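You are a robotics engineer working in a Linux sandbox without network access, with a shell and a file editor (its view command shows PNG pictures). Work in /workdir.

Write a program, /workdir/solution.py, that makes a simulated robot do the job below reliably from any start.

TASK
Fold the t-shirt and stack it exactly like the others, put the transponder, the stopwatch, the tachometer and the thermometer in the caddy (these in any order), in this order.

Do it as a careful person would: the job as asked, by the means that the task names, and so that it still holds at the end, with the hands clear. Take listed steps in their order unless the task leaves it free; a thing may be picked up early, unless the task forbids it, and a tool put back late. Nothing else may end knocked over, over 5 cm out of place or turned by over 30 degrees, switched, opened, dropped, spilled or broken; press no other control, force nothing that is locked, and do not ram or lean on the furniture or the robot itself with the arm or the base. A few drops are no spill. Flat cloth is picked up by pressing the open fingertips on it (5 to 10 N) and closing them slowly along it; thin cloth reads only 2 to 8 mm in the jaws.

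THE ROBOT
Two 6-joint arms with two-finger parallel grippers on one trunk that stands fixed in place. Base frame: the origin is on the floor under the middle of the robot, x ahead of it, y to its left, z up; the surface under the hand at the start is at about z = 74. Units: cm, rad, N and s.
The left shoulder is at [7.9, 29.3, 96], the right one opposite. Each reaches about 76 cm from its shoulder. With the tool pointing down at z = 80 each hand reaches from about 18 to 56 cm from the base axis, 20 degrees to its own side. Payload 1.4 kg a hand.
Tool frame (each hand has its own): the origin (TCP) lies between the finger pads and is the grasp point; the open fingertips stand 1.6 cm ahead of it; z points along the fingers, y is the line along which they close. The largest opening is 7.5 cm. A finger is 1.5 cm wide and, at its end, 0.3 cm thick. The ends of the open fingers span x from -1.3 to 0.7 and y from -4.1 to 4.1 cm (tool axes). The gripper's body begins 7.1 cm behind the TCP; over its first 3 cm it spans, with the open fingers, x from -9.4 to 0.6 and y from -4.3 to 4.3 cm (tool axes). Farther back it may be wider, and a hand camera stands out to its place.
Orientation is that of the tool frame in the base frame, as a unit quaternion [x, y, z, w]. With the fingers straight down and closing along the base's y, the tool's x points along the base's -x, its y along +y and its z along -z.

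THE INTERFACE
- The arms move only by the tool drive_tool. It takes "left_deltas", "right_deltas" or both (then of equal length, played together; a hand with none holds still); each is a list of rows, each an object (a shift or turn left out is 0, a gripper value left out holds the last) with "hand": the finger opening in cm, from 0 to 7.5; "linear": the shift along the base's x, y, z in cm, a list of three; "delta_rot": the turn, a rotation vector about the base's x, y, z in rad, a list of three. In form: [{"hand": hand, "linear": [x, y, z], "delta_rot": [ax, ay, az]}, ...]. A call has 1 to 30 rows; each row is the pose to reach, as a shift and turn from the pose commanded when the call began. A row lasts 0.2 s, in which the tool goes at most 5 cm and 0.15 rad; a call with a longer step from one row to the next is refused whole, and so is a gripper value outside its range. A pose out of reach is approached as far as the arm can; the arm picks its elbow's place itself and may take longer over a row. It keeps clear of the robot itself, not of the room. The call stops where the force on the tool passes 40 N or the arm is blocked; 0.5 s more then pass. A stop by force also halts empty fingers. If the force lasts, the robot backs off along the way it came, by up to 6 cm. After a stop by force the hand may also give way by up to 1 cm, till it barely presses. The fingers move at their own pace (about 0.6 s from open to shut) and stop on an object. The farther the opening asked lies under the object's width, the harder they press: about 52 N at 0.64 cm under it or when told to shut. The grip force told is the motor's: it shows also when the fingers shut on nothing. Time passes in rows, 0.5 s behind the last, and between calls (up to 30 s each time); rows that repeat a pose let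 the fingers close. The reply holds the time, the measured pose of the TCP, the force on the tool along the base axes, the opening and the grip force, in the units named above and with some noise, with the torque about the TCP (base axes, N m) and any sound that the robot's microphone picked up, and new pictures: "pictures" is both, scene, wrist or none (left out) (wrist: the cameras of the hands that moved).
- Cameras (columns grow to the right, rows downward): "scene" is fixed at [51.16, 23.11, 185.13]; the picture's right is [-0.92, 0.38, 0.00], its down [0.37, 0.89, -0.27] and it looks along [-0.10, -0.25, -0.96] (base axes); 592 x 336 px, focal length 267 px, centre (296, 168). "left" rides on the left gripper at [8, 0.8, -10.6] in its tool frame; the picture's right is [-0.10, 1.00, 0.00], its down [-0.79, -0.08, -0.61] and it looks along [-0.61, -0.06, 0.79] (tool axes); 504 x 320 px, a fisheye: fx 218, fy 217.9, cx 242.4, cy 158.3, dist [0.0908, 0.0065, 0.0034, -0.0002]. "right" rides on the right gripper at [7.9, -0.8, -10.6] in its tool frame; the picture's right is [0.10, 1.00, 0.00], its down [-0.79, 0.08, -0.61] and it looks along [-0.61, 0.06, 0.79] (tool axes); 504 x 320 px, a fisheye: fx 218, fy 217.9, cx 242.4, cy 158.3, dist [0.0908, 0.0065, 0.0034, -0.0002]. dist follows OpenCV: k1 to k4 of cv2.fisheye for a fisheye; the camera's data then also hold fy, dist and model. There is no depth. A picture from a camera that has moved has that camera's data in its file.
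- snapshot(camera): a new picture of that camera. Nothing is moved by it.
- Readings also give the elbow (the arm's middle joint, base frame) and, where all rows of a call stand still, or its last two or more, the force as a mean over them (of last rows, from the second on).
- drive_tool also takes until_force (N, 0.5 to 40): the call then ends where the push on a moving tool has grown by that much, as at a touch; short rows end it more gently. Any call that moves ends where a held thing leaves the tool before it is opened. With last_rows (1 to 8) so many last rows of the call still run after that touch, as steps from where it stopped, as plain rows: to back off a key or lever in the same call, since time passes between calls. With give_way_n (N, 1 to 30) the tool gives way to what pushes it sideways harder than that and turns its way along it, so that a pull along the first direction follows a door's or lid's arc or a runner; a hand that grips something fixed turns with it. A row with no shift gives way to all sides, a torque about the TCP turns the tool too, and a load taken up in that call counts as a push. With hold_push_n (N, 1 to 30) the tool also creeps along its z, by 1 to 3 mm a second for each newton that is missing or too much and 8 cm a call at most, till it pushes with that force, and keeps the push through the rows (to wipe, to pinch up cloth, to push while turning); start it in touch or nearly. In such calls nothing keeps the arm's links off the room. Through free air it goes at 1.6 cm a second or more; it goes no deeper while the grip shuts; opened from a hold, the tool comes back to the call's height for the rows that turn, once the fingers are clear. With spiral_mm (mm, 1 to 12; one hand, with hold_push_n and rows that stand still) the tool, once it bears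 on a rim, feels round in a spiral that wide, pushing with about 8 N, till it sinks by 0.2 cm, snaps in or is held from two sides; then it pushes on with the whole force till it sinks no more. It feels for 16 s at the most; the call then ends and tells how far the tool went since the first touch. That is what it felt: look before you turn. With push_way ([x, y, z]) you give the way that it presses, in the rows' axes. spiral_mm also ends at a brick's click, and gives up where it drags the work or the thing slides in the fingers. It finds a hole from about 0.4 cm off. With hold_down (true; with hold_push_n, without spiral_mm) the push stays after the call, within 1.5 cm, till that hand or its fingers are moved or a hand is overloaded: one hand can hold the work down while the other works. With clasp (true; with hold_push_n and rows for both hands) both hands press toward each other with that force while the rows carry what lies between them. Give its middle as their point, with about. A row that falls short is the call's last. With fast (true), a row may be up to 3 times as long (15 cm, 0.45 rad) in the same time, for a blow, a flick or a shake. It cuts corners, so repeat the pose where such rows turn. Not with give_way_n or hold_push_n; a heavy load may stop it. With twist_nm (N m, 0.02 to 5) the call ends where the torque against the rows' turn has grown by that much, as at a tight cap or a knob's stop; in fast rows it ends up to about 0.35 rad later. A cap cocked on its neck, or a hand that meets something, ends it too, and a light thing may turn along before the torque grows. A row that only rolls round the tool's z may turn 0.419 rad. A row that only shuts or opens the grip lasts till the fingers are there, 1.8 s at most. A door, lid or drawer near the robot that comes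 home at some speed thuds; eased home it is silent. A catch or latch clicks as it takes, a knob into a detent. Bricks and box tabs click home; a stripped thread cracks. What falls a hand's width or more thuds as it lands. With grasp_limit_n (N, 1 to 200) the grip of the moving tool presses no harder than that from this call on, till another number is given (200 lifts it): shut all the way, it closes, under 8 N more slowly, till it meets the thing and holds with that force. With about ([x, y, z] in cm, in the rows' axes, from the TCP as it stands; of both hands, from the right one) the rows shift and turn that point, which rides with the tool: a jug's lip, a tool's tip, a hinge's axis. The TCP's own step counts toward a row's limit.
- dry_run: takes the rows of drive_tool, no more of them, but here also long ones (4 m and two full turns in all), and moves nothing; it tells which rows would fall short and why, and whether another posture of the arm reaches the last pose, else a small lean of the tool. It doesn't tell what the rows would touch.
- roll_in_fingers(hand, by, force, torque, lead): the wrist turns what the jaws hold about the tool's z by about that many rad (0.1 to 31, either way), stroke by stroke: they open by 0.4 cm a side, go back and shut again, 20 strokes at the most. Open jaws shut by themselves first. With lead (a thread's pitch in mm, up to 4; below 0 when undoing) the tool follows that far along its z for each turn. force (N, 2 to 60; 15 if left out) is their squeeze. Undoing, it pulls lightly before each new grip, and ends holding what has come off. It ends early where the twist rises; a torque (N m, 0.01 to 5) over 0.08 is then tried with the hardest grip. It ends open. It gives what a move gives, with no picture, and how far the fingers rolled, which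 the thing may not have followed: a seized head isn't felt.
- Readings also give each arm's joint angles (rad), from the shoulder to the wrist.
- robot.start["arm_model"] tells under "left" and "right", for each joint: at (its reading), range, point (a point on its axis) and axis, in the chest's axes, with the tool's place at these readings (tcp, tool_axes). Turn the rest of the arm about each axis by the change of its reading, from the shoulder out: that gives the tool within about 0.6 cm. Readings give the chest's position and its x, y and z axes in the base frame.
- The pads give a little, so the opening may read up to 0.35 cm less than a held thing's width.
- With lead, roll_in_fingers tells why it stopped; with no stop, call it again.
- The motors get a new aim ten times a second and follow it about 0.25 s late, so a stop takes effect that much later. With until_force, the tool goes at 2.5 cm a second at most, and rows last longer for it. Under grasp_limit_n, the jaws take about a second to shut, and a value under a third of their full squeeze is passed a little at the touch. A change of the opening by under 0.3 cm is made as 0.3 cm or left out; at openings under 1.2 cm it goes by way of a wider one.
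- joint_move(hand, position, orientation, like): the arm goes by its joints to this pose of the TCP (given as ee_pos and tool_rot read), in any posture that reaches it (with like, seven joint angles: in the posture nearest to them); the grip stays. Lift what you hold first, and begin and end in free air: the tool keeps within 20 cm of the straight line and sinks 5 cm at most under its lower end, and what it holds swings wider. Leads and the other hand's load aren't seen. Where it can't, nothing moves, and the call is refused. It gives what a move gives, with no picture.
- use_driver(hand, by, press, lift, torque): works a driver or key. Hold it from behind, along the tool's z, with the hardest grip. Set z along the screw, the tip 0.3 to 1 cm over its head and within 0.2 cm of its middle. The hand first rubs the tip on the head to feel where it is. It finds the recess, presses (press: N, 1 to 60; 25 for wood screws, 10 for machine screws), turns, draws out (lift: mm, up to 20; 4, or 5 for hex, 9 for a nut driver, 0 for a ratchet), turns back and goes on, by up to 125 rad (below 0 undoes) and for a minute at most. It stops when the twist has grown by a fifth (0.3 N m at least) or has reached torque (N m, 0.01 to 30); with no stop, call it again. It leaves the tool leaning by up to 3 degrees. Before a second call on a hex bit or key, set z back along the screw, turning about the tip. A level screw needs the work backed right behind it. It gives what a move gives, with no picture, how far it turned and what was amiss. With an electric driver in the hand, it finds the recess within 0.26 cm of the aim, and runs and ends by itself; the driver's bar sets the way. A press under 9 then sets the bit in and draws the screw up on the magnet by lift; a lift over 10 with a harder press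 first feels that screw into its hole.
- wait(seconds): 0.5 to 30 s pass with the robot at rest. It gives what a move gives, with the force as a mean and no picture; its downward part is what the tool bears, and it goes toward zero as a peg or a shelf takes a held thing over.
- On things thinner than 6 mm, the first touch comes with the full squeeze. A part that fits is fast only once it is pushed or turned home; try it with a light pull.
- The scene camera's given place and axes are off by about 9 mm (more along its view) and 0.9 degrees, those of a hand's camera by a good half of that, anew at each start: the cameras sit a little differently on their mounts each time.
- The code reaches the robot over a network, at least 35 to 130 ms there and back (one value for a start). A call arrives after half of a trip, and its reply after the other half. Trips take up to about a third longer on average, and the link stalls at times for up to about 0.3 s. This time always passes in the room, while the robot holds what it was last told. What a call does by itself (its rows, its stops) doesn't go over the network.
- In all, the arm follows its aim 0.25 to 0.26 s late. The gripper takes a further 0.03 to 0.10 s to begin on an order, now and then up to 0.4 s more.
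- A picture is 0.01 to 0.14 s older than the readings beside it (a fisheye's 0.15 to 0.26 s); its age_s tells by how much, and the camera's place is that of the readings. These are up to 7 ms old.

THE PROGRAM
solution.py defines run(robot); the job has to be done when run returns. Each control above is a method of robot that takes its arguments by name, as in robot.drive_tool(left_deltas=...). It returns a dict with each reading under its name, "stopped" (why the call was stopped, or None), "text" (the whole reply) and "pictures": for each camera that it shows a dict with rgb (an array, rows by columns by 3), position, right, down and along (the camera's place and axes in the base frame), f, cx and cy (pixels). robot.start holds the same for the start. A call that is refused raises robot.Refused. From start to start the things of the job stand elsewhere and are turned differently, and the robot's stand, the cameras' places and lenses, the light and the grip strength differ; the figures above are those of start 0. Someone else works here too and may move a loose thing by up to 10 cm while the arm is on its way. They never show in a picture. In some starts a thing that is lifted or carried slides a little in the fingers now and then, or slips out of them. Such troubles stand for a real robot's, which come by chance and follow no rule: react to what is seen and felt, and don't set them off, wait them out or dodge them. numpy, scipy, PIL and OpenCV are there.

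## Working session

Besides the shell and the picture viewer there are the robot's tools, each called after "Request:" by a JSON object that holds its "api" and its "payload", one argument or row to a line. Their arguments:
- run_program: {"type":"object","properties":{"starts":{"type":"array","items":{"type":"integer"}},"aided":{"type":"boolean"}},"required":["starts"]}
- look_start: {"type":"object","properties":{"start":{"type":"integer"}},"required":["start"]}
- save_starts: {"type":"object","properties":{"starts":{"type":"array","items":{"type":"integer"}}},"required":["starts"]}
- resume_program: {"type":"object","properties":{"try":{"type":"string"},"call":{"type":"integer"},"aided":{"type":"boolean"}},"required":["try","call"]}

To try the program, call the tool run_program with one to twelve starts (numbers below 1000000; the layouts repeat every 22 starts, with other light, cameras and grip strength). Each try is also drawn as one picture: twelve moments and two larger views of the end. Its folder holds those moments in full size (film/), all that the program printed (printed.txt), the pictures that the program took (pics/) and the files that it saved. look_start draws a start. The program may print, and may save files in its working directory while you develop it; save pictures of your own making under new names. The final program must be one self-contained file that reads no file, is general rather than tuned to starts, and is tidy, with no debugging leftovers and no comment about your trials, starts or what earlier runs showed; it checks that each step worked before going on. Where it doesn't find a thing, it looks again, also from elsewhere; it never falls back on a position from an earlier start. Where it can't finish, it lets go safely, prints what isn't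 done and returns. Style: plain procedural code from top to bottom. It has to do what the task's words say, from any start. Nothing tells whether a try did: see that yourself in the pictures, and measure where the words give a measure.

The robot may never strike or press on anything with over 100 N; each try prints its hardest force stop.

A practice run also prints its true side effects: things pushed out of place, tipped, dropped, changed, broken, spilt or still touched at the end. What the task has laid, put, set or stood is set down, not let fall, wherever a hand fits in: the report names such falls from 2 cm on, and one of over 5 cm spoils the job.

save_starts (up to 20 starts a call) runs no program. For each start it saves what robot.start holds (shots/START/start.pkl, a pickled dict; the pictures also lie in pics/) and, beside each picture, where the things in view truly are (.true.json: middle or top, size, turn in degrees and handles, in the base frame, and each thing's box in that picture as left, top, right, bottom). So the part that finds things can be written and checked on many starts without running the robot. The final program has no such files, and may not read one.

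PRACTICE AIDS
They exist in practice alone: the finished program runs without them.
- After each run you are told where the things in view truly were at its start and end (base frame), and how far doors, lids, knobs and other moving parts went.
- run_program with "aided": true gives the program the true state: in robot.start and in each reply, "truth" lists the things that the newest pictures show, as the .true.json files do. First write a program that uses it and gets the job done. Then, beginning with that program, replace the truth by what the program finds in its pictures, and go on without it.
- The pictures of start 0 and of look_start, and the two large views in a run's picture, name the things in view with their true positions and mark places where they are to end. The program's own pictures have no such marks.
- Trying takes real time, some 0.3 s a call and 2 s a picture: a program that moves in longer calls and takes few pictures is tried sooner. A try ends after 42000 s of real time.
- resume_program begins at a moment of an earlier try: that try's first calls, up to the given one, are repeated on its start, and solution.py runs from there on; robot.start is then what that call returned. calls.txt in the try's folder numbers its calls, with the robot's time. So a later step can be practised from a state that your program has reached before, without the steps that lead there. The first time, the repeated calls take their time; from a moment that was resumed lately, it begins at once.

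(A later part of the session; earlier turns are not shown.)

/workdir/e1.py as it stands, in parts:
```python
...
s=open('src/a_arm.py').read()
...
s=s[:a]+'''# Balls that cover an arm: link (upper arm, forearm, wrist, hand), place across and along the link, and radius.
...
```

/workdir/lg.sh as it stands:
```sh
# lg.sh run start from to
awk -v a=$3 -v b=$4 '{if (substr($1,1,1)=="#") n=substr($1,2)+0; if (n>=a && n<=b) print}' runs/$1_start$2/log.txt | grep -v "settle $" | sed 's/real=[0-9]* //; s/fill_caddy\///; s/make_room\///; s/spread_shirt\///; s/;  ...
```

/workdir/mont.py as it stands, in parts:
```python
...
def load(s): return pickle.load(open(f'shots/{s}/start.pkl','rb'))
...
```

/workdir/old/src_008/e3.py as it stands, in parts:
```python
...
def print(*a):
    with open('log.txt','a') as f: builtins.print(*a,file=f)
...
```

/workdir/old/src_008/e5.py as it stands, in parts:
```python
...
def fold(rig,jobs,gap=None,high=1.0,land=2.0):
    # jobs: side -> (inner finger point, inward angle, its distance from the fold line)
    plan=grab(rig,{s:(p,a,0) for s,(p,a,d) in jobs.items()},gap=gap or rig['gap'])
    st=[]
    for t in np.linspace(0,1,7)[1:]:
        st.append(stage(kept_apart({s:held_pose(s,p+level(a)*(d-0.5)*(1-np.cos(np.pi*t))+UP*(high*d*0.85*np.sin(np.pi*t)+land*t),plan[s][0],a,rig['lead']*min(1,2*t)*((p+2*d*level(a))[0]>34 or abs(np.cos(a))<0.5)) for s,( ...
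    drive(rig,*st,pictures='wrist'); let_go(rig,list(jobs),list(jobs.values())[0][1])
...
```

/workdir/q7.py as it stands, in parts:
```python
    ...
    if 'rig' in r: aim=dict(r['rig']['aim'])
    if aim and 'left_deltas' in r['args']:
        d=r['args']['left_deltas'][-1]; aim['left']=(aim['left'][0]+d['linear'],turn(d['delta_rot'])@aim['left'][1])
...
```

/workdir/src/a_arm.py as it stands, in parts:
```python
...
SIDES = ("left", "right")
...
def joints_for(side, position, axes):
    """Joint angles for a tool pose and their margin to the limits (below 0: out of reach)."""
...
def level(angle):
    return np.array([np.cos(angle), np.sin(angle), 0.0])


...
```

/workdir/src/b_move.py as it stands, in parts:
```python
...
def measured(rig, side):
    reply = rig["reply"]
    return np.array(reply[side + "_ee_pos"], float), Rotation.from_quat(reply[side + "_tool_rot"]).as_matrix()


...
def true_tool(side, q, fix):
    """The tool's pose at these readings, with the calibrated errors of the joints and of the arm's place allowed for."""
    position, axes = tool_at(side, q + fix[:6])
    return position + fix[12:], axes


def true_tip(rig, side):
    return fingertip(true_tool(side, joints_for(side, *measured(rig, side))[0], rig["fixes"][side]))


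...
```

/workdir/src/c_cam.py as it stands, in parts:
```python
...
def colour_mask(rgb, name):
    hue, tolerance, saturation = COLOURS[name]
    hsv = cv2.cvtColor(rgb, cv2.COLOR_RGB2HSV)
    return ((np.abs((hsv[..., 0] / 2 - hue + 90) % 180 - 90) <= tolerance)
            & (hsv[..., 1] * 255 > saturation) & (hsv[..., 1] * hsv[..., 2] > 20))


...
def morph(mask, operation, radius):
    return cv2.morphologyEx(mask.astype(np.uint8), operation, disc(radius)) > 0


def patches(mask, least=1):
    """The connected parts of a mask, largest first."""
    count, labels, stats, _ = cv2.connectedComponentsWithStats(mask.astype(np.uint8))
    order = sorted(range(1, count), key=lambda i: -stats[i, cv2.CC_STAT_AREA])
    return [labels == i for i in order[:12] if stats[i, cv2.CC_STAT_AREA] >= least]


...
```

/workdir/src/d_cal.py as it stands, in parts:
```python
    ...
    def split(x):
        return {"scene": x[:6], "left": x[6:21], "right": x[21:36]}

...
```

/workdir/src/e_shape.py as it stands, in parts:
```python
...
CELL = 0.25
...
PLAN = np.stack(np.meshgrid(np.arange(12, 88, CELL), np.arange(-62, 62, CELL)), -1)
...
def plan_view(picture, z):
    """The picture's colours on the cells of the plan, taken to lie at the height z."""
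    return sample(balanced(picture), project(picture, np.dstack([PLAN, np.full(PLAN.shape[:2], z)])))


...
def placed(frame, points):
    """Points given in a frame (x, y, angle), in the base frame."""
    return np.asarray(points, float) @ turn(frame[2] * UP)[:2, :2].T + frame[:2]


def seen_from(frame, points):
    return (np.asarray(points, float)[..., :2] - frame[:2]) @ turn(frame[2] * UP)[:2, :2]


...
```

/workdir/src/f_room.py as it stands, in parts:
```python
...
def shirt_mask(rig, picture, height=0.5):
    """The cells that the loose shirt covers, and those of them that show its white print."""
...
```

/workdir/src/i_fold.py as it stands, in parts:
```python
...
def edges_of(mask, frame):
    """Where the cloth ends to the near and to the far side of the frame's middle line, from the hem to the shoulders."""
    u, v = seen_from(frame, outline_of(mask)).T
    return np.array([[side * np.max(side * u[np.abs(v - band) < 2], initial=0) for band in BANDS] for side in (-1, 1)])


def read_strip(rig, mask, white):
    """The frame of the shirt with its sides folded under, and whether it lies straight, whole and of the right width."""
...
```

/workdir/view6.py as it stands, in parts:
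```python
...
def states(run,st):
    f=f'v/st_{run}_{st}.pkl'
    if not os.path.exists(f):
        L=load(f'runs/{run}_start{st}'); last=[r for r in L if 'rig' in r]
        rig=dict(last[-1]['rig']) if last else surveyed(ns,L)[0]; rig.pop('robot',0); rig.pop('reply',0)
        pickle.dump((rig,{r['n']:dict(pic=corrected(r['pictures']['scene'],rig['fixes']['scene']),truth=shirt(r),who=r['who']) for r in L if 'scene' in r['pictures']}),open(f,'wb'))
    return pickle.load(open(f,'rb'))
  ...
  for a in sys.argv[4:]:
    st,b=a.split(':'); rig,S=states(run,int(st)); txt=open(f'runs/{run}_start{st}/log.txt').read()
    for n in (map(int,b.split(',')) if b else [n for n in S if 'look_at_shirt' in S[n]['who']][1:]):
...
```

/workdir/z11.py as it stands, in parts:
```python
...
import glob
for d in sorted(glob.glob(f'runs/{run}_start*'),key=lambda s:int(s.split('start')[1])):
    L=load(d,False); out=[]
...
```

View /workdir/v/s.png

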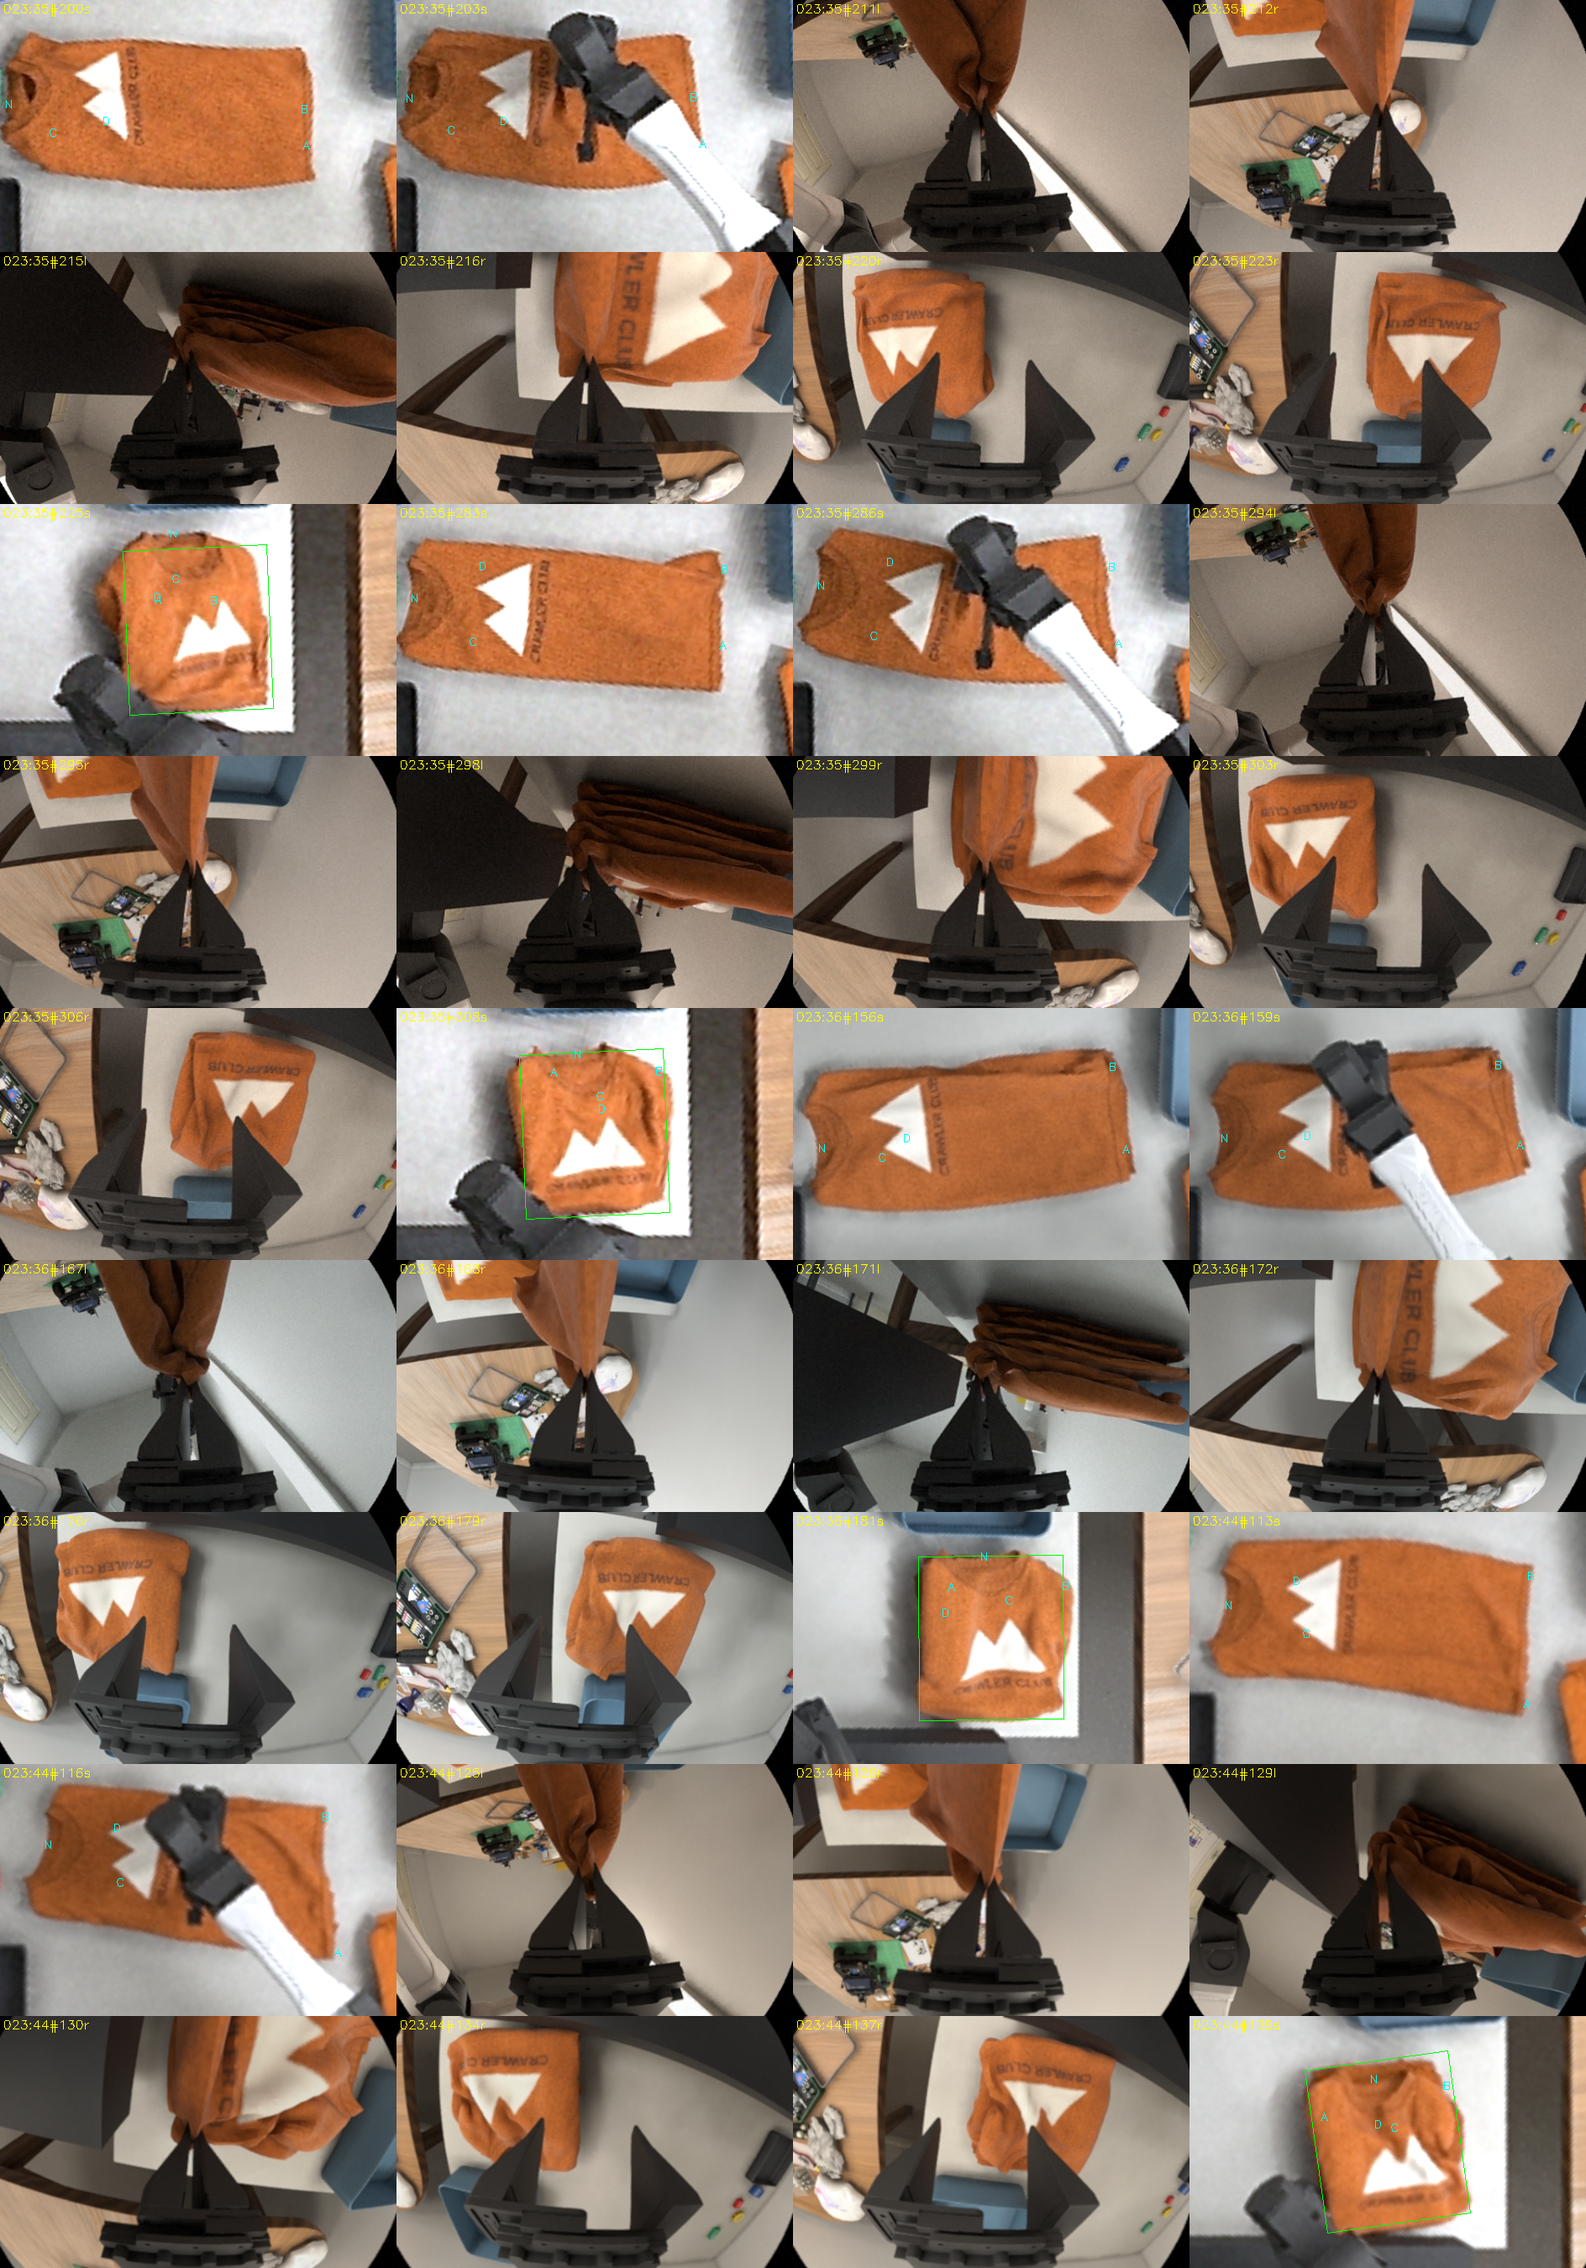

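```bash
cd /workdir && export OMP_NUM_THREADS=1; cat src/c_cam.py src/d_cal.py rd.py replay.py
```

```text
# ---------------------------------------------------------------- cameras


def camera_axes(picture):
    return np.column_stack([picture["right"], picture["down"], picture["along"]])


def fisheye_radius(picture, angle):
    k, s = picture["dist"], angle * angle
    return angle * (1 + s * (k[0] + s * (k[1] + s * (k[2] + s * k[3]))))


def project(picture, points):
    """Pixels (column, row) of points of the base frame."""
    p = (np.asarray(points, float) - picture["position"]) @ camera_axes(picture)
    if "dist" in picture:
        r = np.maximum(np.hypot(p[..., 0], p[..., 1]), 1e-9)
        scale = fisheye_radius(picture, np.arctan2(r, p[..., 2])) / r
    else:
        scale = 1 / np.maximum(p[..., 2], 1e-6)
    focal = np.array([picture["f"], picture.get("fy", picture["f"])])
    return p[..., :2] * scale[..., None] * focal + [picture["cx"], picture["cy"]]


def rays(picture, pixels):
    """Unit directions in the base frame of pixels (column, row)."""
    focal = np.array([picture["f"], picture.get("fy", picture["f"])])
    p = (np.asarray(pixels, float) - [picture["cx"], picture["cy"]]) / focal
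    r = np.maximum(np.linalg.norm(p, axis=-1, keepdims=True), 1e-9)
    if "dist" in picture:
        angles = np.linspace(0, 1.7, 400)
        angle = np.interp(r, fisheye_radius(picture, angles), angles)
    else:
        angle = np.arctan(r)
    return np.concatenate([p / r * np.sin(angle), np.cos(angle)], -1) @ camera_axes(picture).T


def on_level(picture, pixels, z):
    """Where the rays of these pixels meet the level z."""
    d = rays(picture, pixels)
    return picture["position"] + d * ((z - picture["position"][2]) / np.minimum(d[..., 2:], -1e-3))


def sample(image, pixels):
    pixels = np.asarray(pixels, np.float32)
    return cv2.remap(image, pixels[..., 0], pixels[..., 1], cv2.INTER_LINEAR)


def moved_camera(picture, fix):
    """The picture with its camera shifted by fix[:3] and turned by fix[3:]."""
    axes = turn(fix[3:]) @ camera_axes(picture)
    return dict(picture, position=picture["position"] + fix[:3],
                right=axes[:, 0], down=axes[:, 1], along=axes[:, 2])


# ---------------------------------------------------------------- colours

# name: hue, hue tolerance (OpenCV units), least saturation
COLOURS = {"transponder": (177, 6, 110), "stopwatch": (25, 6, 110), "tachometer": (111, 9, 120),
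           "thermometer": (74, 20, 60), "cloth": (10.5, 6.5, 125), "basket": (103, 10, 60)}
INSTRUMENTS = ("transponder", "stopwatch", "tachometer", "thermometer")


def balanced(picture):
    """The picture's colours scaled so that its large grey surfaces are a neutral 160."""
    rgb = picture["rgb"].astype(np.float32)
    some = rgb[::4, ::4].reshape(-1, 3)
    grey = some[some.min(1) > 0.6 * some.max(1)]
    grey = grey[grey.sum(1) >= np.median(grey.sum(1))]
    return rgb * np.float32(160 / np.maximum(np.median(grey, 0), 1))


def colour_mask(rgb, name):
    hue, tolerance, saturation = COLOURS[name]
    hsv = cv2.cvtColor(rgb, cv2.COLOR_RGB2HSV)
    return ((np.abs((hsv[..., 0] / 2 - hue + 90) % 180 - 90) <= tolerance)
            & (hsv[..., 1] * 255 > saturation) & (hsv[..., 1] * hsv[..., 2] > 20))


def disc(radius):
    size = 2 * int(round(radius)) + 1
    return cv2.getStructuringElement(cv2.MORPH_ELLIPSE, (size, size))


def morph(mask, operation, radius):
    return cv2.morphologyEx(mask.astype(np.uint8), operation, disc(radius)) > 0


def patches(mask, least=1):
    """The connected parts of a mask, largest first."""
    count, labels, stats, _ = cv2.connectedComponentsWithStats(mask.astype(np.uint8))
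    order = sorted(range(1, count), key=lambda i: -stats[i, cv2.CC_STAT_AREA])
    return [labels == i for i in order[:12] if stats[i, cv2.CC_STAT_AREA] >= least]


def pixels_of(mask):
    return np.argwhere(mask)[:, ::-1].astype(np.float32)


def hull_centre(points):
    moments = cv2.moments(cv2.convexHull(np.asarray(points, np.float32)))
    if moments["m00"] < 1e-6:
        return np.mean(points, 0)
    return np.array([moments["m10"], moments["m01"]]) / moments["m00"]

# ---------------------------------------------------------------- finding things and calibrating the cameras

MARK_HEIGHT = {"transponder": 0.9, "stopwatch": 0.9, "tachometer": 1.0, "thermometer": 0.9, "print": 4.0}
MARK_AREA = {"transponder": (5, 30), "stopwatch": (9, 45), "tachometer": (9, 50), "thermometer": (7, 45),
             "print": (35, 110)}
SHUT_TIP = np.array([0.6, 0.0, 1.6])


def on_table(point):
    return 14 < point[0] < 86 and -58 < point[1] < 70


def find_mark(picture, name, near=None, reach=14.0):
    """The outline, in the base frame, of an instrument or of the pile's print if it shows whole, else None."""
    rgb = balanced(picture)
    if name == "print":
        cloth = colour_mask(rgb, "cloth")
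        mask = ndimage.binary_fill_holes(cloth) & ~cloth & (rgb.min(2) > 70)
    else:
        mask = morph(colour_mask(rgb, name), cv2.MORPH_CLOSE, max(150 / (picture["position"][2] - TABLE), 2))
    hidden = np.zeros(mask.shape, bool)
    if "dist" in picture:
        dark = patches(morph(cv2.blur(rgb, (3, 3)).max(2) < 62, cv2.MORPH_OPEN, 2), 500)
        hidden = morph(sum((patch for patch in dark if patch[-40:].any()), hidden), cv2.MORPH_DILATE, 4)
        hidden[:118] = False
    hidden[:2] = hidden[-2:] = hidden[:, :2] = hidden[:, -2:] = True
    background = np.any([np.ptp(rgb, axis=2) < 10 + 0.2 * rgb.max(2)]
                        + [colour_mask(rgb, other) for other in INSTRUMENTS if other != name], axis=0)
    for patch in patches(mask, 15):
        outline = on_level(picture, pixels_of(patch), TABLE + MARK_HEIGHT[name])[:, :2].astype(np.float32)
        centre, area = hull_centre(outline), cv2.contourArea(cv2.convexHull(outline))
        around = morph(patch, cv2.MORPH_DILATE, 5) & ~morph(patch, cv2.MORPH_DILATE, 3)
        alone = name == "print" or background[around].mean() > 0.7
        if (MARK_AREA[name][0] < area < MARK_AREA[name][1] and on_table(centre) and alone and not hidden[patch].any()
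                and (near is None or np.linalg.norm(centre - near[:2]) < reach)):
            return cv2.convexHull(outline)[:, 0]
    return None


def mark_place(name, outline):
    return np.append(hull_centre(outline), TABLE + MARK_HEIGHT[name])


def shut_tip_pixel(picture):
    """Where the shut fingers end in their own camera's picture."""
    window = cv2.GaussianBlur(balanced(picture).max(2), (0, 0), 1)[105:185, 215:270]
    fingers = patches(window < 0.5 * np.median(window[-8:, 15:40]) + 55)
    pixels = pixels_of(fingers[0]) if fingers else np.array([[27.0, 27.0]])
    return pixels[pixels[:, 1] < pixels[:, 1].min() + 2].mean(0) + [215, 105]


def corrected(picture, fix):
    """The picture with its camera where the calibration puts it."""
    if "side" not in picture:
        return moved_camera(picture, fix)
    (read, read_axes), (position, axes) = picture["tool"], true_tool(picture["side"], picture["joints"], fix)
    camera = axes @ turn(fix[9:12]) @ read_axes.T @ camera_axes(picture)
    return dict(picture, position=position + axes @ ((picture["position"] - read) @ read_axes + fix[6:9]),
                right=camera[:, 0], down=camera[:, 1], along=camera[:, 2])


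def calibrate(pictures, marks):
    """Errors of the scene camera's place and of each arm's joints and camera that make all pictures agree."""
    names, sightings = list(marks), []
    for picture in pictures:
        seen = {name: find_mark(picture, name, marks[name]) for name in names}
        seen = {names.index(name): mark_place(name, outline) for name, outline in seen.items() if outline is not None}
        if seen:
            sightings.append((picture, list(seen), project(picture, list(seen.values()))))
    own = {s: [picture for picture in pictures if picture.get("side") == s] for s in SIDES}
    tips = {s: np.median([shut_tip_pixel(picture) for picture in own[s]], 0) for s in SIDES}
    places = np.array([marks[name] for name in names])

    def split(x):
        return {"scene": x[:6], "left": x[6:21], "right": x[21:36]}

    def misfit(x, tolerance):
        fixes, points = split(x), places + np.pad(x[36:].reshape(-1, 2), ((0, 0), (0, 1)))
        parts = [x[:3] / 0.7, x[3:6] / 0.01]
        for picture, which, pixels in sightings:
            error = project(corrected(picture, fixes[picture.get("side", "scene")]), points[which]) - pixels
            parts.append(tolerance * np.arcsinh(error.ravel() / (1.5 if "side" in picture else 0.5) / tolerance))
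        for s in SIDES:
            position, axes = true_tool(s, own[s][0]["joints"], fixes[s])
            parts += [(project(corrected(own[s][0], fixes[s]), position + axes @ SHUT_TIP) - tips[s]) / 1.5,
                      fixes[s] / np.repeat([0.03, 0.05, 0.3, 0.006, 2], 3)]
            parts += [(true_tool(s, picture["joints"], fixes[s])[0] - picture["tool"][0]) / 0.4 for picture in own[s]]
        return np.concatenate(parts)

    x = np.zeros(36 + 2 * len(names))
    for tolerance in (5, 1):
        x = optimize.least_squares(misfit, x, args=(tolerance,), x_scale="jac", max_nfev=20).x
    return split(x)


def settle(rig, side):
    """Waits till the soft arm has stopped swinging."""
    for _ in range(6):
        position, axes = measured(rig, side)
        rig["reply"] = rig["robot"].wait(seconds=0.5)
        now = measured(rig, side)
        if np.linalg.norm(now[0] - position) < 0.1 and np.linalg.norm(turn_between(axes, now[1])) < 0.006:
            return


def raw_picture(rig, camera):
    if camera == "scene":
        return rig["robot"].snapshot(camera=camera)["pictures"][camera]
    settle(rig, camera)
    picture, tool = rig["robot"].snapshot(camera=camera)["pictures"][camera], measured(rig, camera)
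    return dict(picture, side=camera, tool=tool, joints=joints_for(camera, *tool)[0])


def take_picture(rig, camera):
    return corrected(raw_picture(rig, camera), rig["fixes"][camera])

import pickle,cv2,numpy as np
def load(path,pics=True):
    out=[]
    with open(path+'/log.pkl','rb') as f:
        while True:
            try: r=pickle.load(f)
            except EOFError: break
            if pics:
                for p in r['pictures'].values(): p['rgb']=cv2.imdecode(p['rgb'],cv2.IMREAD_UNCHANGED)
            out.append(r)
    return out
def shirt(r):
    for x in r.get('truth') or []:
        if 'own_corners' in x and x['name'].startswith('orange'): return x
# replays a log's replies to the program (pictures and readings), for checking perception offline
import sys; sys.path.insert(0,'/workdir')
from rd import *
class End(Exception): pass
class Replay:
    Refused=End
    def __init__(s,L): s.L=L; s.i=0; s.start=L[0]
    def nxt(s,**k):
        s.i+=1
        if s.i>=len(s.L): raise End
        return s.L[s.i]
    drive_tool=snapshot=wait=nxt
    def dry_run(s,**k): return dict(text='every row')
def program():
    ns={}; exec(compile(open('/workdir/solution.py').read(),'sol','exec'),ns); ns['note']=lambda *a:None; ns['note_survey']=lambda r:None; ns['variant'](0); return ns
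def new_rig(ns,robot):
    rig={"robot": robot, "reply": robot.start, "boxes": {"plate": ns['ROBOT_PLATE'],"bound":(0,300,0,1,1,0)}, "shut on cloth": set(),"failed grips":[],"fixes": {"scene": np.zeros(6), "left": np.zeros(15), "right": np.zeros(15)}}
    rig['aim']={s:ns['measured'](rig,s) for s in ns['SIDES']}; return rig
def surveyed(ns,L):
    rig=new_rig(ns,Replay(L)); pics=[]; rp=ns['raw_picture']
    ns['raw_picture']=lambda r,c:(pics.append(rp(r,c)),pics[-1])[1]
    try: ns['survey'](rig)
    except (End,ns['GivenUp']) as e: print('ended',e)
    ns['raw_picture']=rp; return rig,pics
```

```bash
cd /workdir && export OMP_NUM_THREADS=1; sh lg.sh 023 35 200 226 230; sh lg.sh 023 43 305 320 230
```

```text
#200 t=None fold_sides/look_at_shirt 
LOOK A[40.3 -18.5 74.2] B[45.7 -18.2 74.2] C[42.2 19.2 76.2] D[43.9 11.3 74.1] N[46.5 25.8 74.5] top 77.6 open 0.51
STRIP [9.8 10.4 10.9 10.9 10.5 10. 9.6] [10.7 10.1 10.1 10.4 10.5 9.9 10.3] neck 0.28 [0.7 0.3] v [0.7 1.5 47. ] umax 10.9 white 52.5625 axis -0.5 -0.001
PINCH {'right': (array([53.6, 1.5]), 1.51, [0.42, -0.01, -0.91], -0.04)}
#201 t=556.3 stack_strip/pinch_middle/pinch R[53.1 1.7 76.3] F[0 0 9] g5.4/0 
#202 t=559.4 stack_strip/pinch_middle/pinch R[53.2 1.9 76.3] F[2 1 8] g0.34/48 
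#203 t=None stack_strip/pinch_middle/peek 
#204 t=None stack_strip/pinch_middle/peek 
#205 t=None stack_strip/pinch_middle/peek 
PEEK A[40.6 -18.5 74.2] B[47.5 -17. 74.2] C[42.6 18.9 76.3] D[43.9 11.2 74.1] N[47.3 25.2 74.3] top 77.7 open 0.51
#206 t=561.4 stack_strip/pinch_middle R[53.2 1. 77.6] F[6 3 0] g0.34/48 
PINCH {'left': (array([37.4, 2.5]), 1.51, [0.43, -0.03, -0.9], -0.06)}
#207 t=565.9 stack_strip/pinch_middle/pinch L[36.7 2.6 75.8] F[-1 2 6] g5.42/0 
#208 t=574.2 stack_strip/pinch_middle/pinch L[36.8 2.7 75.8] F[1 1 7] g0.65/8 
#209 t=581.3 stack_strip/glide L[41.2 -30.2 105.6] F[-6 8 -5] g0.38/53 R[42.1 -48.9 108.1] F[-5 5 -5] g0.34/47 
#210 t=None stack_strip/peek 
#211 t=None stack_strip/peek 
#212 t=None stack_strip/peek 
PEEK A[37.7 -33.4 85.5] B[38.8 -41.2 87.7] C[41.7 -35.7 87.9] D[40. -34.1 88.9] N[45.7 -35.8 81.9] top 108.1 open 0.13
#213 t=586.4 stack_strip/glide L[21.2 -31.4 82.8] F[1 -2 0] g0.36/53 R[21.3 -50.2 82.8] F[-1 0 0] g0.34/47 
#214 t=None stack_strip/peek 
#215 t=None stack_strip/peek 
#216 t=None stack_strip/peek 
PEEK A[34. -34.1 79.2] B[33.9 -42.2 78.3] C[37.1 -36.6 78.7] D[34.3 -33.9 80.1] N[44.2 -36.2 76.8] top 84.0 open 0.31
LANDED {'left': array([0.4, -0.1, 0.8]), 'right': array([0.5, -0. , 0.3])} 17.118223165954603 True
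#217 t=588.8 stack_strip/let_go L[21.8 -26.7 92.2] F[-2 1 -2] g2.38/0 R[21.7 -54.7 92.5] F[0 2 -1] g2.42/0 
#218 t=592.3 lies_neatly/withdraw L[22. 35.9 101. ] F[-3 -1 -3] g2.38/0 R[27. -29. 93.9] F[-3 0 -1] g7.49/0 
#220 t=None lies_neatly 
#221 t=595.1 lies_neatly/withdraw L[21.9 36. 101. ] F[-1 -1 -2] g2.38/0 R[28. -50.6 93.8] F[-4 2 -2] g7.49/0 
#223 t=None lies_neatly 
#224 t=598.8 lies_neatly/overview/withdraw L[20.8 14.2 103.1] F[-2 2 -2] g0.0/41 R[21.2 -14.2 103. ] F[-3 -2 -2] g0.0/36 
#225 t=None lies_neatly 
JUTS [3.6 0.5 2.2]
PRINT [3.5 -1.6] 59
END False A[34.1 -34.1 79.1] B[33.9 -42.2 78.3] C[37.2 -36.6 78.5] D[34.4 -33.9 80. ] N[43.9 -36.2 76.1] top 83.0 open 0.32 [[41.6, -48.4, 79.2], [40.1, -28.7, 78.6], [19.1, -30.1, 80.6], [18.4, -51.0, 79.2]] [([30.0, -40.2, 77.1]
PINCH {'right': (array([36.3, -44.3]), 1.61, [0.28, 0.08, -0.96], 0.09)}
#226 t=603.0 take_off_pile/pinch R[35.9 -47.1 80.5] F[-3 1 6] g5.18/0 
#305 t=None fold_sides/look_at_shirt 
LOOK A[48.6 -24. 74.2] B[58.2 -23.8 74.2] C[42.9 7.6 74.1] D[48.6 15. 74.6] N[39.5 20.9 74.3] top 77.1 open 0.56
STRIP [10.8 10.8 10.8 10.7 10.5 10.4 10.5] [9.6 10.9 11.4 11.3 11. 10.4 10. ] neck 0.2 [-1.7 -0.6] v [-1.2 0.1 47.6] umax 11.4 white 59.625 axis 0.3 0.03
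PINCH {'right': (array([55.7, 0.4]), 1.78, [0.46, 0.11, -0.88], 0.22)}
#306 t=857.7 stack_strip/pinch_middle/pinch R[54.3 -0.8 75.1] F[-6 -5 9] g5.42/0 
#307 t=861.4 stack_strip/pinch_middle/pinch R[54.4 -0.2 75. ] F[-2 0 8] g0.36/53 
#308 t=None stack_strip/pinch_middle/peek 
#309 t=None stack_strip/pinch_middle/peek 
#310 t=None stack_strip/pinch_middle/peek 
PEEK A[49.4 -23.2 74.2] B[60.3 -20.4 74.2] C[43.5 7.1 74.1] D[49.7 13.9 74.6] N[41.2 20.4 74.3] top 76.9 open 0.53
#311 t=863.9 stack_strip/pinch_middle R[54.8 -1.2 76.1] F[-7 -1 2] g0.36/52 
PINCH {'left': (array([39.3, -3.1]), 1.78, [0.43, 0.09, -0.9], 0.21)}
#312 t=868.5 stack_strip/pinch_middle/pinch L[38.7 -1.2 75.7] F[-1 0 8] g5.4/0 
#313 t=871.3 stack_strip/pinch_middle/pinch L[38.8 -1.4 75.7] F[0 1 8] g0.43/59 
#314 t=878.3 stack_strip/glide L[41.7 -26.8 104.3] F[-6 6 -4] g0.41/59 R[42.3 -43.8 107.2] F[-6 6 -5] g0.34/52 
#315 t=879.2 stack_strip/glide L[42.3 -29. 103.5] F[-6 5 -4] g0.41/59 R[42.6 -45.8 106.8] F[-6 7 -6] g0.34/51 
#316 t=None stack_strip/peek 
#317 t=None stack_strip/peek 
#318 t=None stack_strip/peek 
PEEK A[41.5 -35.1 83.1] B[40.7 -45. 82.9] C[42.6 -46.6 91.1] D[42.4 -41.1 89.9] N[43.9 -35.5 85.4] top 107.8 open 0.11
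#319 t=884.5 stack_strip/glide L[22.5 -29.4 82.3] F[-4 5 0] g0.38/59 R[22.3 -47.1 83.4] F[0 6 1] g0.34/51 
#320 t=None stack_strip/peek 
```

```bash
cd /workdir && export OMP_NUM_THREADS=1; cat > q11.py <<'E'
# crease geometry of each stack attempt
from view6 import *
import glob
def print_geo(pic,z,near):
    rgb=plan_view(pic,z); cloth=colour_mask(rgb,'cloth'); w=ndimage.binary_fill_holes(morph(cloth,cv2.MORPH_CLOSE,2))&~cloth&(rgb.min(2)>90)&(np.linalg.norm(PLAN-near,axis=2)<12)
    ps=patches(w,200)
    if not ps: return None
    P=PLAN[ps[0]]; h=cv2.convexHull(P.astype(np.float32))[:,0]; h=cv2.approxPolyDP(h,0.6,True)[:,0]
    e=np.roll(h,-1,0)-h; i=np.linalg.norm(e,axis=1).argmax(); a,b=h[i],h[(i+1)%len(h)]
    return a,b,P.mean(0),len(P)*CELL**2
for run in sys.argv[1:]:
  for d in sorted(glob.glob(f'runs/{run}_start*'),key=lambda d:int(d.split('start')[1])):
    st=int(d.split('start')[1]); txt=open(d+'/log.txt').read()
    if 'JUTS' not in txt: continue
    rig,S=states(run,st); L=load(d,False); P=np.array(rig['boxes']['pile']); ns_=sorted(S)
    for k,n in enumerate(ns_):
        if 'pinch_middle/peek' not in S[n]['who'] or k+3>=len(ns_) or 'neatly' not in S[ns_[k+3]]['who']: continue
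        s0,s1,s2,s3,s4=[S[ns_[k+j]] for j in (-1,0,1,2,3)]
        mask,white=shirt_mask(rig,s0['pic'],1.2); rig['place']=rig.get('place',np.zeros(3)); fr=read_strip(rig,mask,white)[0]
        def tip(r,s): return true_tip(dict(rig,reply=r),s)
        rp=[r for r in L[ns_[k-1]:ns_[k+1]] if r['who'].endswith('pinch_middle/pinch')]
        R=[r for r in rp if 'right_deltas' in r['args']]; Lf=[r for r in rp if 'left_deltas' in r['args']]
        tR,tL=seen_from(fr,tip(R[-1],'right')),seen_from(fr,tip(Lf[-1],'left'))
        def dip(r,s):
            a=true_tool(s,joints_for(s,*measured(dict(reply=r),s))[0],rig['fixes'][s])[1][:,1]; return a[2]*np.sign(a@level(fr[2]+np.pi/2))*5.4
        g0=print_geo(s0['pic'],75.5,placed(fr,[0,29])); g4=print_geo(s4['pic'],81,P[:2])
        land=L[ns_[k+2]-1]; eL,eR=(seen_from(P,tip(land,s)) for s in SIDES)
        pts=lambda t:np.array([seen_from(fr,p) for p in t['own_corners']+[t['neck']]])
        mv=pts(s1['truth'])-pts(s0['truth']); fin=np.array([seen_from(P,p) for p in s4['truth']['own_corners']+[s4['truth']['neck']]])
        b0=sorted([seen_from(fr,p) for p in g0[:2]],key=lambda p:p[0]) if g0 else None
        b4=sorted([seen_from(P,p) for p in g4[:2]],key=lambda p:-p[1]) if g4 else None
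        ang=lambda b,i,sg:np.degrees(np.arctan2(b[1][i]-b[0][i],abs(b[1][1-i]-b[0][1-i])))
        j=re.search(r'JUTS (.*)',txt[txt.index(f'#{ns_[k+3]} '):]).group(1)
        hemmid=(pts(s0['truth'])[0,0]+pts(s0['truth'])[1,0])/2
        print(f"{run}:{st}#{n} tips v L{tL[1]:.1f} R{tR[1]:.1f} dip L{dip(Lf[0],'left'):.2f} R{dip(R[0],'right'):.2f} n{len(Lf)}{len(R)} | R drag hem {mv[1,1]:.1f} neck {mv[4,1]:.1f} | strip base v {(b0[0][1]+b0[1][1])/2:.1f} u {(b0[0][0]+b0[1][0])/2:.1f} a{ang(b0,1,1):.0f}"
              +(f" | end base-tip L{b4[0][0]-eL[0]:.1f} R{b4[1][0]-eR[0]:.1f} a{ang(b4,0,1):.0f} y{(b4[0][1]+b4[1][1])/2:.1f}" if g4 and g4[3]>45 else ' | -')+f" tipy {(eL[1]+eR[1])/2:.1f} N{fin[4]} hemdy {(fin[0,1]+fin[1,1])/2+hemmid:.1f} hemx {fin[:2,0]} J{j}")
E
python q11.py 019 023
```

```text
023:33#133 tips v L22.7 R23.1 dip L0.01 R0.04 n22 | R drag hem 3.0 neck -1.0 | strip base v 29.3 u 4.7 a12 | end base-tip L3.9 R5.3 a5 y-1.1 tipy -0.3 N[12.2  2.5] hemdy -0.0 hemx [8.6 7.7] J[3.  1.6 1.4]
023:33#218 tips v L22.9 R22.7 dip L-0.02 R0.03 n22 | R drag hem 1.4 neck -1.0 | strip base v 28.0 u 0.6 a5 | end base-tip L2.1 R3.6 a5 y0.4 tipy -0.1 N[12.3  3. ] hemdy -1.1 hemx [12.   9.2] J[0.2 1.5 0.9]
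023:34#209 tips v L22.9 R23.0 dip L0.00 R0.06 n22 | R drag hem 2.1 neck -1.4 | strip base v 29.3 u -1.3 a-4 | end base-tip L4.1 R4.7 a2 y-1.4 tipy -0.2 N[13.   2.4] hemdy -1.8 hemx [7.8 5.6] J[1.2 1.3 1.6]
023:35#203 tips v L23.2 R23.2 dip L0.01 R0.10 n22 | R drag hem 1.3 neck -0.6 | strip base v 29.6 u 1.9 a8 | end base-tip L4.5 R5.4 a7 y0.3 tipy -0.2 N[13.9  3.8] hemdy 0.7 hemx [4.2 3.7] J[3.6 0.5 2.2]
023:35#286 tips v L23.1 R23.3 dip L-0.01 R0.10 n22 | R drag hem 1.4 neck -1.3 | strip base v 28.5 u 2.6 a3 | end base-tip L3.3 R4.1 a4 y0.1 tipy -0.2 N[11.5  2.7] hemdy 0.8 hemx [8.9 8.5] J[1.5 1.6 0.8]
023:36#159 tips v L22.8 R23.1 dip L-0.00 R0.01 n22 | R drag hem 1.6 neck -1.0 | strip base v 29.8 u 1.4 a3 | end base-tip L2.7 R4.1 a5 y-1.4 tipy -0.1 N[11.6  1.6] hemdy -1.2 hemx [7.2 7.1] J[0.3 1.4 0.2]
023:37#175 tips v L22.9 R23.1 dip L-0.02 R0.06 n22 | R drag hem 2.1 neck -1.1 | strip base v 28.6 u -0.3 a3 | end base-tip L3.9 R5.0 a3 y-2.0 tipy -0.3 N[12.2  1. ] hemdy 2.4 hemx [9.2 5.7] J[2.1 0.9 0.8]
023:37#329 tips v L22.6 R23.1 dip L0.01 R0.03 n22 | R drag hem 1.0 neck -0.7 | strip base v 31.5 u -3.2 a58 | end base-tip L4.1 R5.1 a3 y-0.6 tipy -0.2 N[13.8  3.6] hemdy -0.7 hemx [7.6 2.9] J[2.1 2.7 2. ]
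023:37#406 tips v L22.9 R23.5 dip L-0.02 R0.08 n22 | R drag hem 2.3 neck -0.8 | strip base v 29.2 u -0.8 a-1 | end base-tip L4.9 R4.8 a-1 y0.8 tipy -0.2 N[12.5  0.9] hemdy -0.1 hemx [8.2 3.8] J[2.7 2.4 0.9]
023:38#205 tips v L23.3 R23.0 dip L0.01 R0.03 n22 | R drag hem 1.3 neck -0.9 | strip base v 27.3 u -0.6 a0 | - tipy -0.4 N[13.6  4.3] hemdy 2.5 hemx [4.  3.8] J[3.3 0.3 1.9]
023:40#138 tips v L23.0 R23.0 dip L0.02 R0.08 n22 | R drag hem 1.2 neck -1.3 | strip base v 28.9 u 0.2 a3 | - tipy -0.4 N[10.7  1.2] hemdy 0.6 hemx [10.3  6.8] J[1.8 1.7 0.2]
023:43#139 tips v L23.1 R23.5 dip L-0.01 R0.03 n22 | R drag hem 1.4 neck -0.6 | strip base v 27.7 u -2.3 a-11 | end base-tip L1.1 R0.9 a-3 y2.7 tipy -0.1 N[11.1  1.5] hemdy -4.8 hemx [7.4 7.6] J[ 1.8  0.7 -0.6]
023:43#308 tips v L22.7 R23.4 dip L-0.01 R0.02 n22 | R drag hem 2.9 neck -0.8 | strip base v 28.5 u -2.5 a-3 | end base-tip L1.5 R2.1 a-0 y3.3 tipy 0.2 N[10.3  3.4] hemdy 1.1 hemx [9.7 9.8] J[ 1.7  1.2 -0.7]
023:43#396 tips v L23.0 R22.8 dip L0.05 R0.00 n22 | R drag hem 1.9 neck -1.6 | strip base v 29.1 u 0.3 a1 | end base-tip L1.5 R3.5 a6 y-1.2 tipy 0.2 N[9.5 0.2] hemdy -0.3 hemx [8.9 9.2] J[-0.1  1.2 -0.7]
023:44#116 tips v L23.0 R23.4 dip L-0.02 R0.06 n22 | R drag hem 2.5 neck -1.2 | strip base v 29.4 u 1.7 a4 | end base-tip L2.2 R2.1 a-1 y-0.8 tipy -0.2 N[9.1 1.5] hemdy -1.3 hemx [4.5 6.6] J[ 0.2  1.1 -0.3]
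```

```bash
cd /workdir && export OMP_NUM_THREADS=1; cat > q12.py <<'E'
# hanging geometry of each stack attempt, in the pile's true frame
from view6 import *
import glob
for run in sys.argv[1:]:
  for d in sorted(glob.glob(f'runs/{run}_start*'),key=lambda d:int(d.split('start')[1])):
    st=int(d.split('start')[1]); txt=open(d+'/log.txt').read()
    if 'JUTS' not in txt: continue
    rig,S=states(run,st); L=load(d,False); P=np.array(rig['boxes']['pile']); ns_=sorted(S)
    T=[x for x in L[0]['truth'] if x['name'].startswith('folded')][0]; PT=np.array([*T['centre'][:2],np.radians(T['yaw']+90)])
    for k,n in enumerate(ns_):
        if 'pinch_middle/peek' not in S[n]['who'] or k+3>=len(ns_) or 'neatly' not in S[ns_[k+3]]['who']: continue
        s0,s1,s2,s3,s4=[S[ns_[k+j]] for j in (-1,0,1,2,3)]
        mask,white=shirt_mask(rig,s0['pic'],1.2); fr=read_strip(rig,mask,white)[0]
        def tip(r,s): return true_tip(dict(rig,reply=r),s)
        f=lambda p,F=PT:np.append(seen_from(F,p),p[2]-78.1)
        H=L[ns_[k+1]-1]; E=L[ns_[k+2]-1]
        rp=[r for r in L[ns_[k-1]:ns_[k+1]] if r['who'].endswith('pinch_middle/pinch')]
        R=[r for r in rp if 'right_deltas' in r['args']]; Lf=[r for r in rp if 'left_deltas' in r['args']]
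        tR,tL=seen_from(fr,tip(R[-1],'right')),seen_from(fr,tip(Lf[-1],'left')); um=(tR[0]+tL[0])/2
        hem=lambda t:np.mean(t['own_corners'][:2],0)
        prev=txt[:txt.index(f'#{n} ')]; trav=re.findall(r'RELAY fold.*\} ([-\d.]+)',prev)[-1]
        print(f"{st}#{n} trav{trav:>5} pileerr{f(np.append(P[:2],78.1))[:2]} a{np.degrees(P[2]-PT[2]):.0f} | strip Nu {um-seen_from(fr,s0['truth']['neck'])[0]:.1f} hemu {um-seen_from(fr,hem(s0['truth']))[0]:.1f} | hang L{f(tip(H,'left'))} R{f(tip(H,'right'))} N{f(s2['truth']['neck'])} hem{f(hem(s2['truth']))} | end L{f(tip(E,'left'))[1]:.1f} R{f(tip(E,'right'))[1]:.1f} N{f(s4['truth']['neck'])} hem{f(hem(s4['truth']))[:2]}".replace('  ',' ').replace('[ ','['))
E
python q12.py 023
```

```text
33#133 trav 0.2 pileerr[0. 0.1] a-1 | strip Nu -0.1 hemu -1.5 | hang L[11.8 7.3 27.8] R[11.7 -8.3 28.1] N[13.2 2.3 6.2] hem[8.3 -1.2 5.6] | end L7.8 R-8.0 N[12.3 2.3 -0.5] hem[8.1 -1.4]
33#218 trav 0.2 pileerr[0. 0.1] a-1 | strip Nu 1.2 hemu 1.1 | hang L[11.7 6.3 27.6] R[11.7 -7. 27.9] N[19.2 0.8 8.5] hem[12.2 -1.5 4.5] | end L6.7 R-6.6 N[12.4 2.8 1.4] hem[10.7 -0.1]
34#209 trav -0.1 pileerr[-0.4 0.4] a-3 | strip Nu 0.9 hemu 1.4 | hang L[12.  7.2 27.3] R[11.1 -8.4 28. ] N[14.1 2.2 4.9] hem[11. -1.3 6.9] | end L8.4 R-7.1 N[12.7 2.1 -0.7] hem[6.3 -0.3]
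35#203 trav -0.1 pileerr[0.1 -0.3] a-1 | strip Nu 0.4 hemu 1.3 | hang L[12.1 7.7 27.1] R[12.1 -9.1 28.2] N[16.3 3.4 3.7] hem[8.7 2.3 8.2] | end L8.1 R-9.0 N[14.1 3.3 -2. ] hem[4.1 1.8]
35#286 trav -0.1 pileerr[0.1 -0.3] a-1 | strip Nu -0.1 hemu -2.4 | hang L[12.2 6.3 27.4] R[12.2 -8. 28. ] N[13.2 2.2 6.4] hem[11.5 -2.7 5.5] | end L6.8 R-7.7 N[11.6 2.2 0.1] hem[8.8 -2. ]
36#159 trav 0.1 pileerr[-0.2 0.2] a-0 | strip Nu 0.4 hemu -1.3 | hang L[11.7 7.8 27.5] R[11.6 -7.6 27.9] N[13.1 2.7 6.9] hem[10. -2.2 5.9] | end L7.8 R-7.5 N[11.4 1.7 0.2] hem[6.9 -1.9]
37#175 trav -0.1 pileerr[-0.3 -0. ] a-2 | strip Nu 0.4 hemu -2.4 | hang L[11.9 6.8 27.8] R[11.1 -8.1 28.1] N[11.5 2.1 6.6] hem[10.1 0.1 6.4] | end L7.4 R-7.5 N[11.9 0.6 0.1] hem[7.2 0.1]
37#329 trav -0.1 pileerr[-0.3 -0. ] a-2 | strip Nu 0.4 hemu -1.8 | hang L[11.9 7.2 27.6] R[11.1 -8.5 28.1] N[13.4 3.  4.9] hem[8.7 -2.3 7.1] | end L7.9 R-7.7 N[13.7 3.2 -1.5] hem[4.9 -2.4]
37#406 trav 3.1 pileerr[-0.3 -0. ] a-2 | strip Nu 1.3 hemu -0.9 | hang L[12.2 7.9 27.8] R[11. -9.3 28.1] N[13.1 0.5 5.7] hem[9.8 -1.9 7. ] | end L8.7 R-8.6 N[12.2 0.5 -0.1] hem[5.7 -1.2]
38#205 trav 0.1 pileerr[-0.8 -0.5] a1 | strip Nu 0.3 hemu -1.7 | hang L[10.9 7.4 27.6] R[11.3 -8.5 27.9] N[14.3 1.9 3.8] hem[8.3 -0.4 8.1] | end L6.8 R-8.9 N[12.7 4. -0.2] hem[3. 0.5]
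40#138 trav -0.1 pileerr[-0.7 0.4] a1 | strip Nu 0.6 hemu -0.5 | hang L[11.2 7.7 28. ] R[11.5 -7.3 28. ] N[12.9 1.5 7.1] hem[9. -0.5 4.4] | end L7.0 R-7.2 N[10.  1.7 0.4] hem[7.8 0.5]
43#139 trav 3.4 pileerr[0.1 0.4] a-0 | strip Nu 1.8 hemu 3.5 | hang L[12.  8.1 27.4] R[11.8 -7.5 28. ] N[14.5 0.8 5.8] hem[8. -1.8 5.6] | end L8.1 R-7.3 N[11.3 1.8 1.1] hem[7.6 -1. ]
43#308 trav 3.4 pileerr[0.1 0.4] a-0 | strip Nu 3.2 hemu -1.1 | hang L[11.8 8.1 27.4] R[11.7 -7. 27.8] N[13.9 3.9 7.4] hem[11.2 -1.  5. ] | end L8.0 R-6.7 N[10.4 3.7 1.5] hem[9.8 0.1]
43#396 trav 0.2 pileerr[0.1 0.4] a-0 | strip Nu 0.2 hemu -0.8 | hang L[11.9 7.1 27.3] R[11.6 -5.9 27.9] N[11.9 0.2 7.8] hem[9.9 -1.1 4.6] | end L7.0 R-5.8 N[9.6 0.5 0.4] hem[9.2 -0.2]
44#116 trav 3.0 pileerr[-0.6 -0. ] a1 | strip Nu 1.9 hemu 2.1 | hang L[11.1 8.1 27.7] R[11.2 -8.2 27.9] N[11.4 1.9 7.9] hem[9.9 -0.7 6.5] | end L7.7 R-8.5 N[8.5 1.6 0.2] hem[5. 0.1]
```

```bash
cd /workdir && export OMP_NUM_THREADS=1; cat > q13.py <<'E'
# strips after each fold: near and far half widths from the true neck and from the print
from view6 import *
import glob
rows=[]
for run in sys.argv[1:]:
  for d in sorted(glob.glob(f'runs/{run}_start*'),key=lambda d:int(d.split('start')[1])):
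    st=int(d.split('start')[1]); txt=open(d+'/log.txt').read()
    if 'STRIP' not in txt: continue
    rig,S=states(run,st)
    for m in re.finditer(r'#(\d+) t=None \S*look_at_shirt *\nLOOK.*\nSTRIP',txt):
        n=int(m.group(1)); s=S[n]; mask,white=shirt_mask(rig,s['pic'],1.2); fr,ok=read_strip(rig,mask,white)
        prev=txt[:m.start()]; trav=float(re.findall(r'RELAY fold.*\} ([-\d.]+)',prev)[-1])
        cl=re.findall(r'CLEAN (.*)',prev)[-1]; cl=re.sub(r"[a-z': {}]","",cl)
        E=edges_of(mask,fr); N=seen_from(fr,s['truth']['neck']); w=white&(np.linalg.norm(PLAN-placed(fr,[0,31]),axis=2)<9)
        pu=seen_from(fr,PLAN[w].mean(0)) if w.any() else [np.nan]*2
        rows.append((abs(trav)>1.5,f"{run}:{st}#{n} {'ok ' if ok else 'BAD'} neck: near {N[0]-E[0,6]:.1f} far {E[1,6]-N[0]:.1f} | print: near {pu[0]-E[0,4]:.1f} far {E[1,4]-pu[0]:.1f} v{pu[1]:.1f} | width {E[1]-E[0]} {cl}"))
for k,r in sorted(rows,key=lambda r:r[0]): print('near-held' if k else 'far-held',r)
E
python q13.py 019 023
```

```text
(no output)
```

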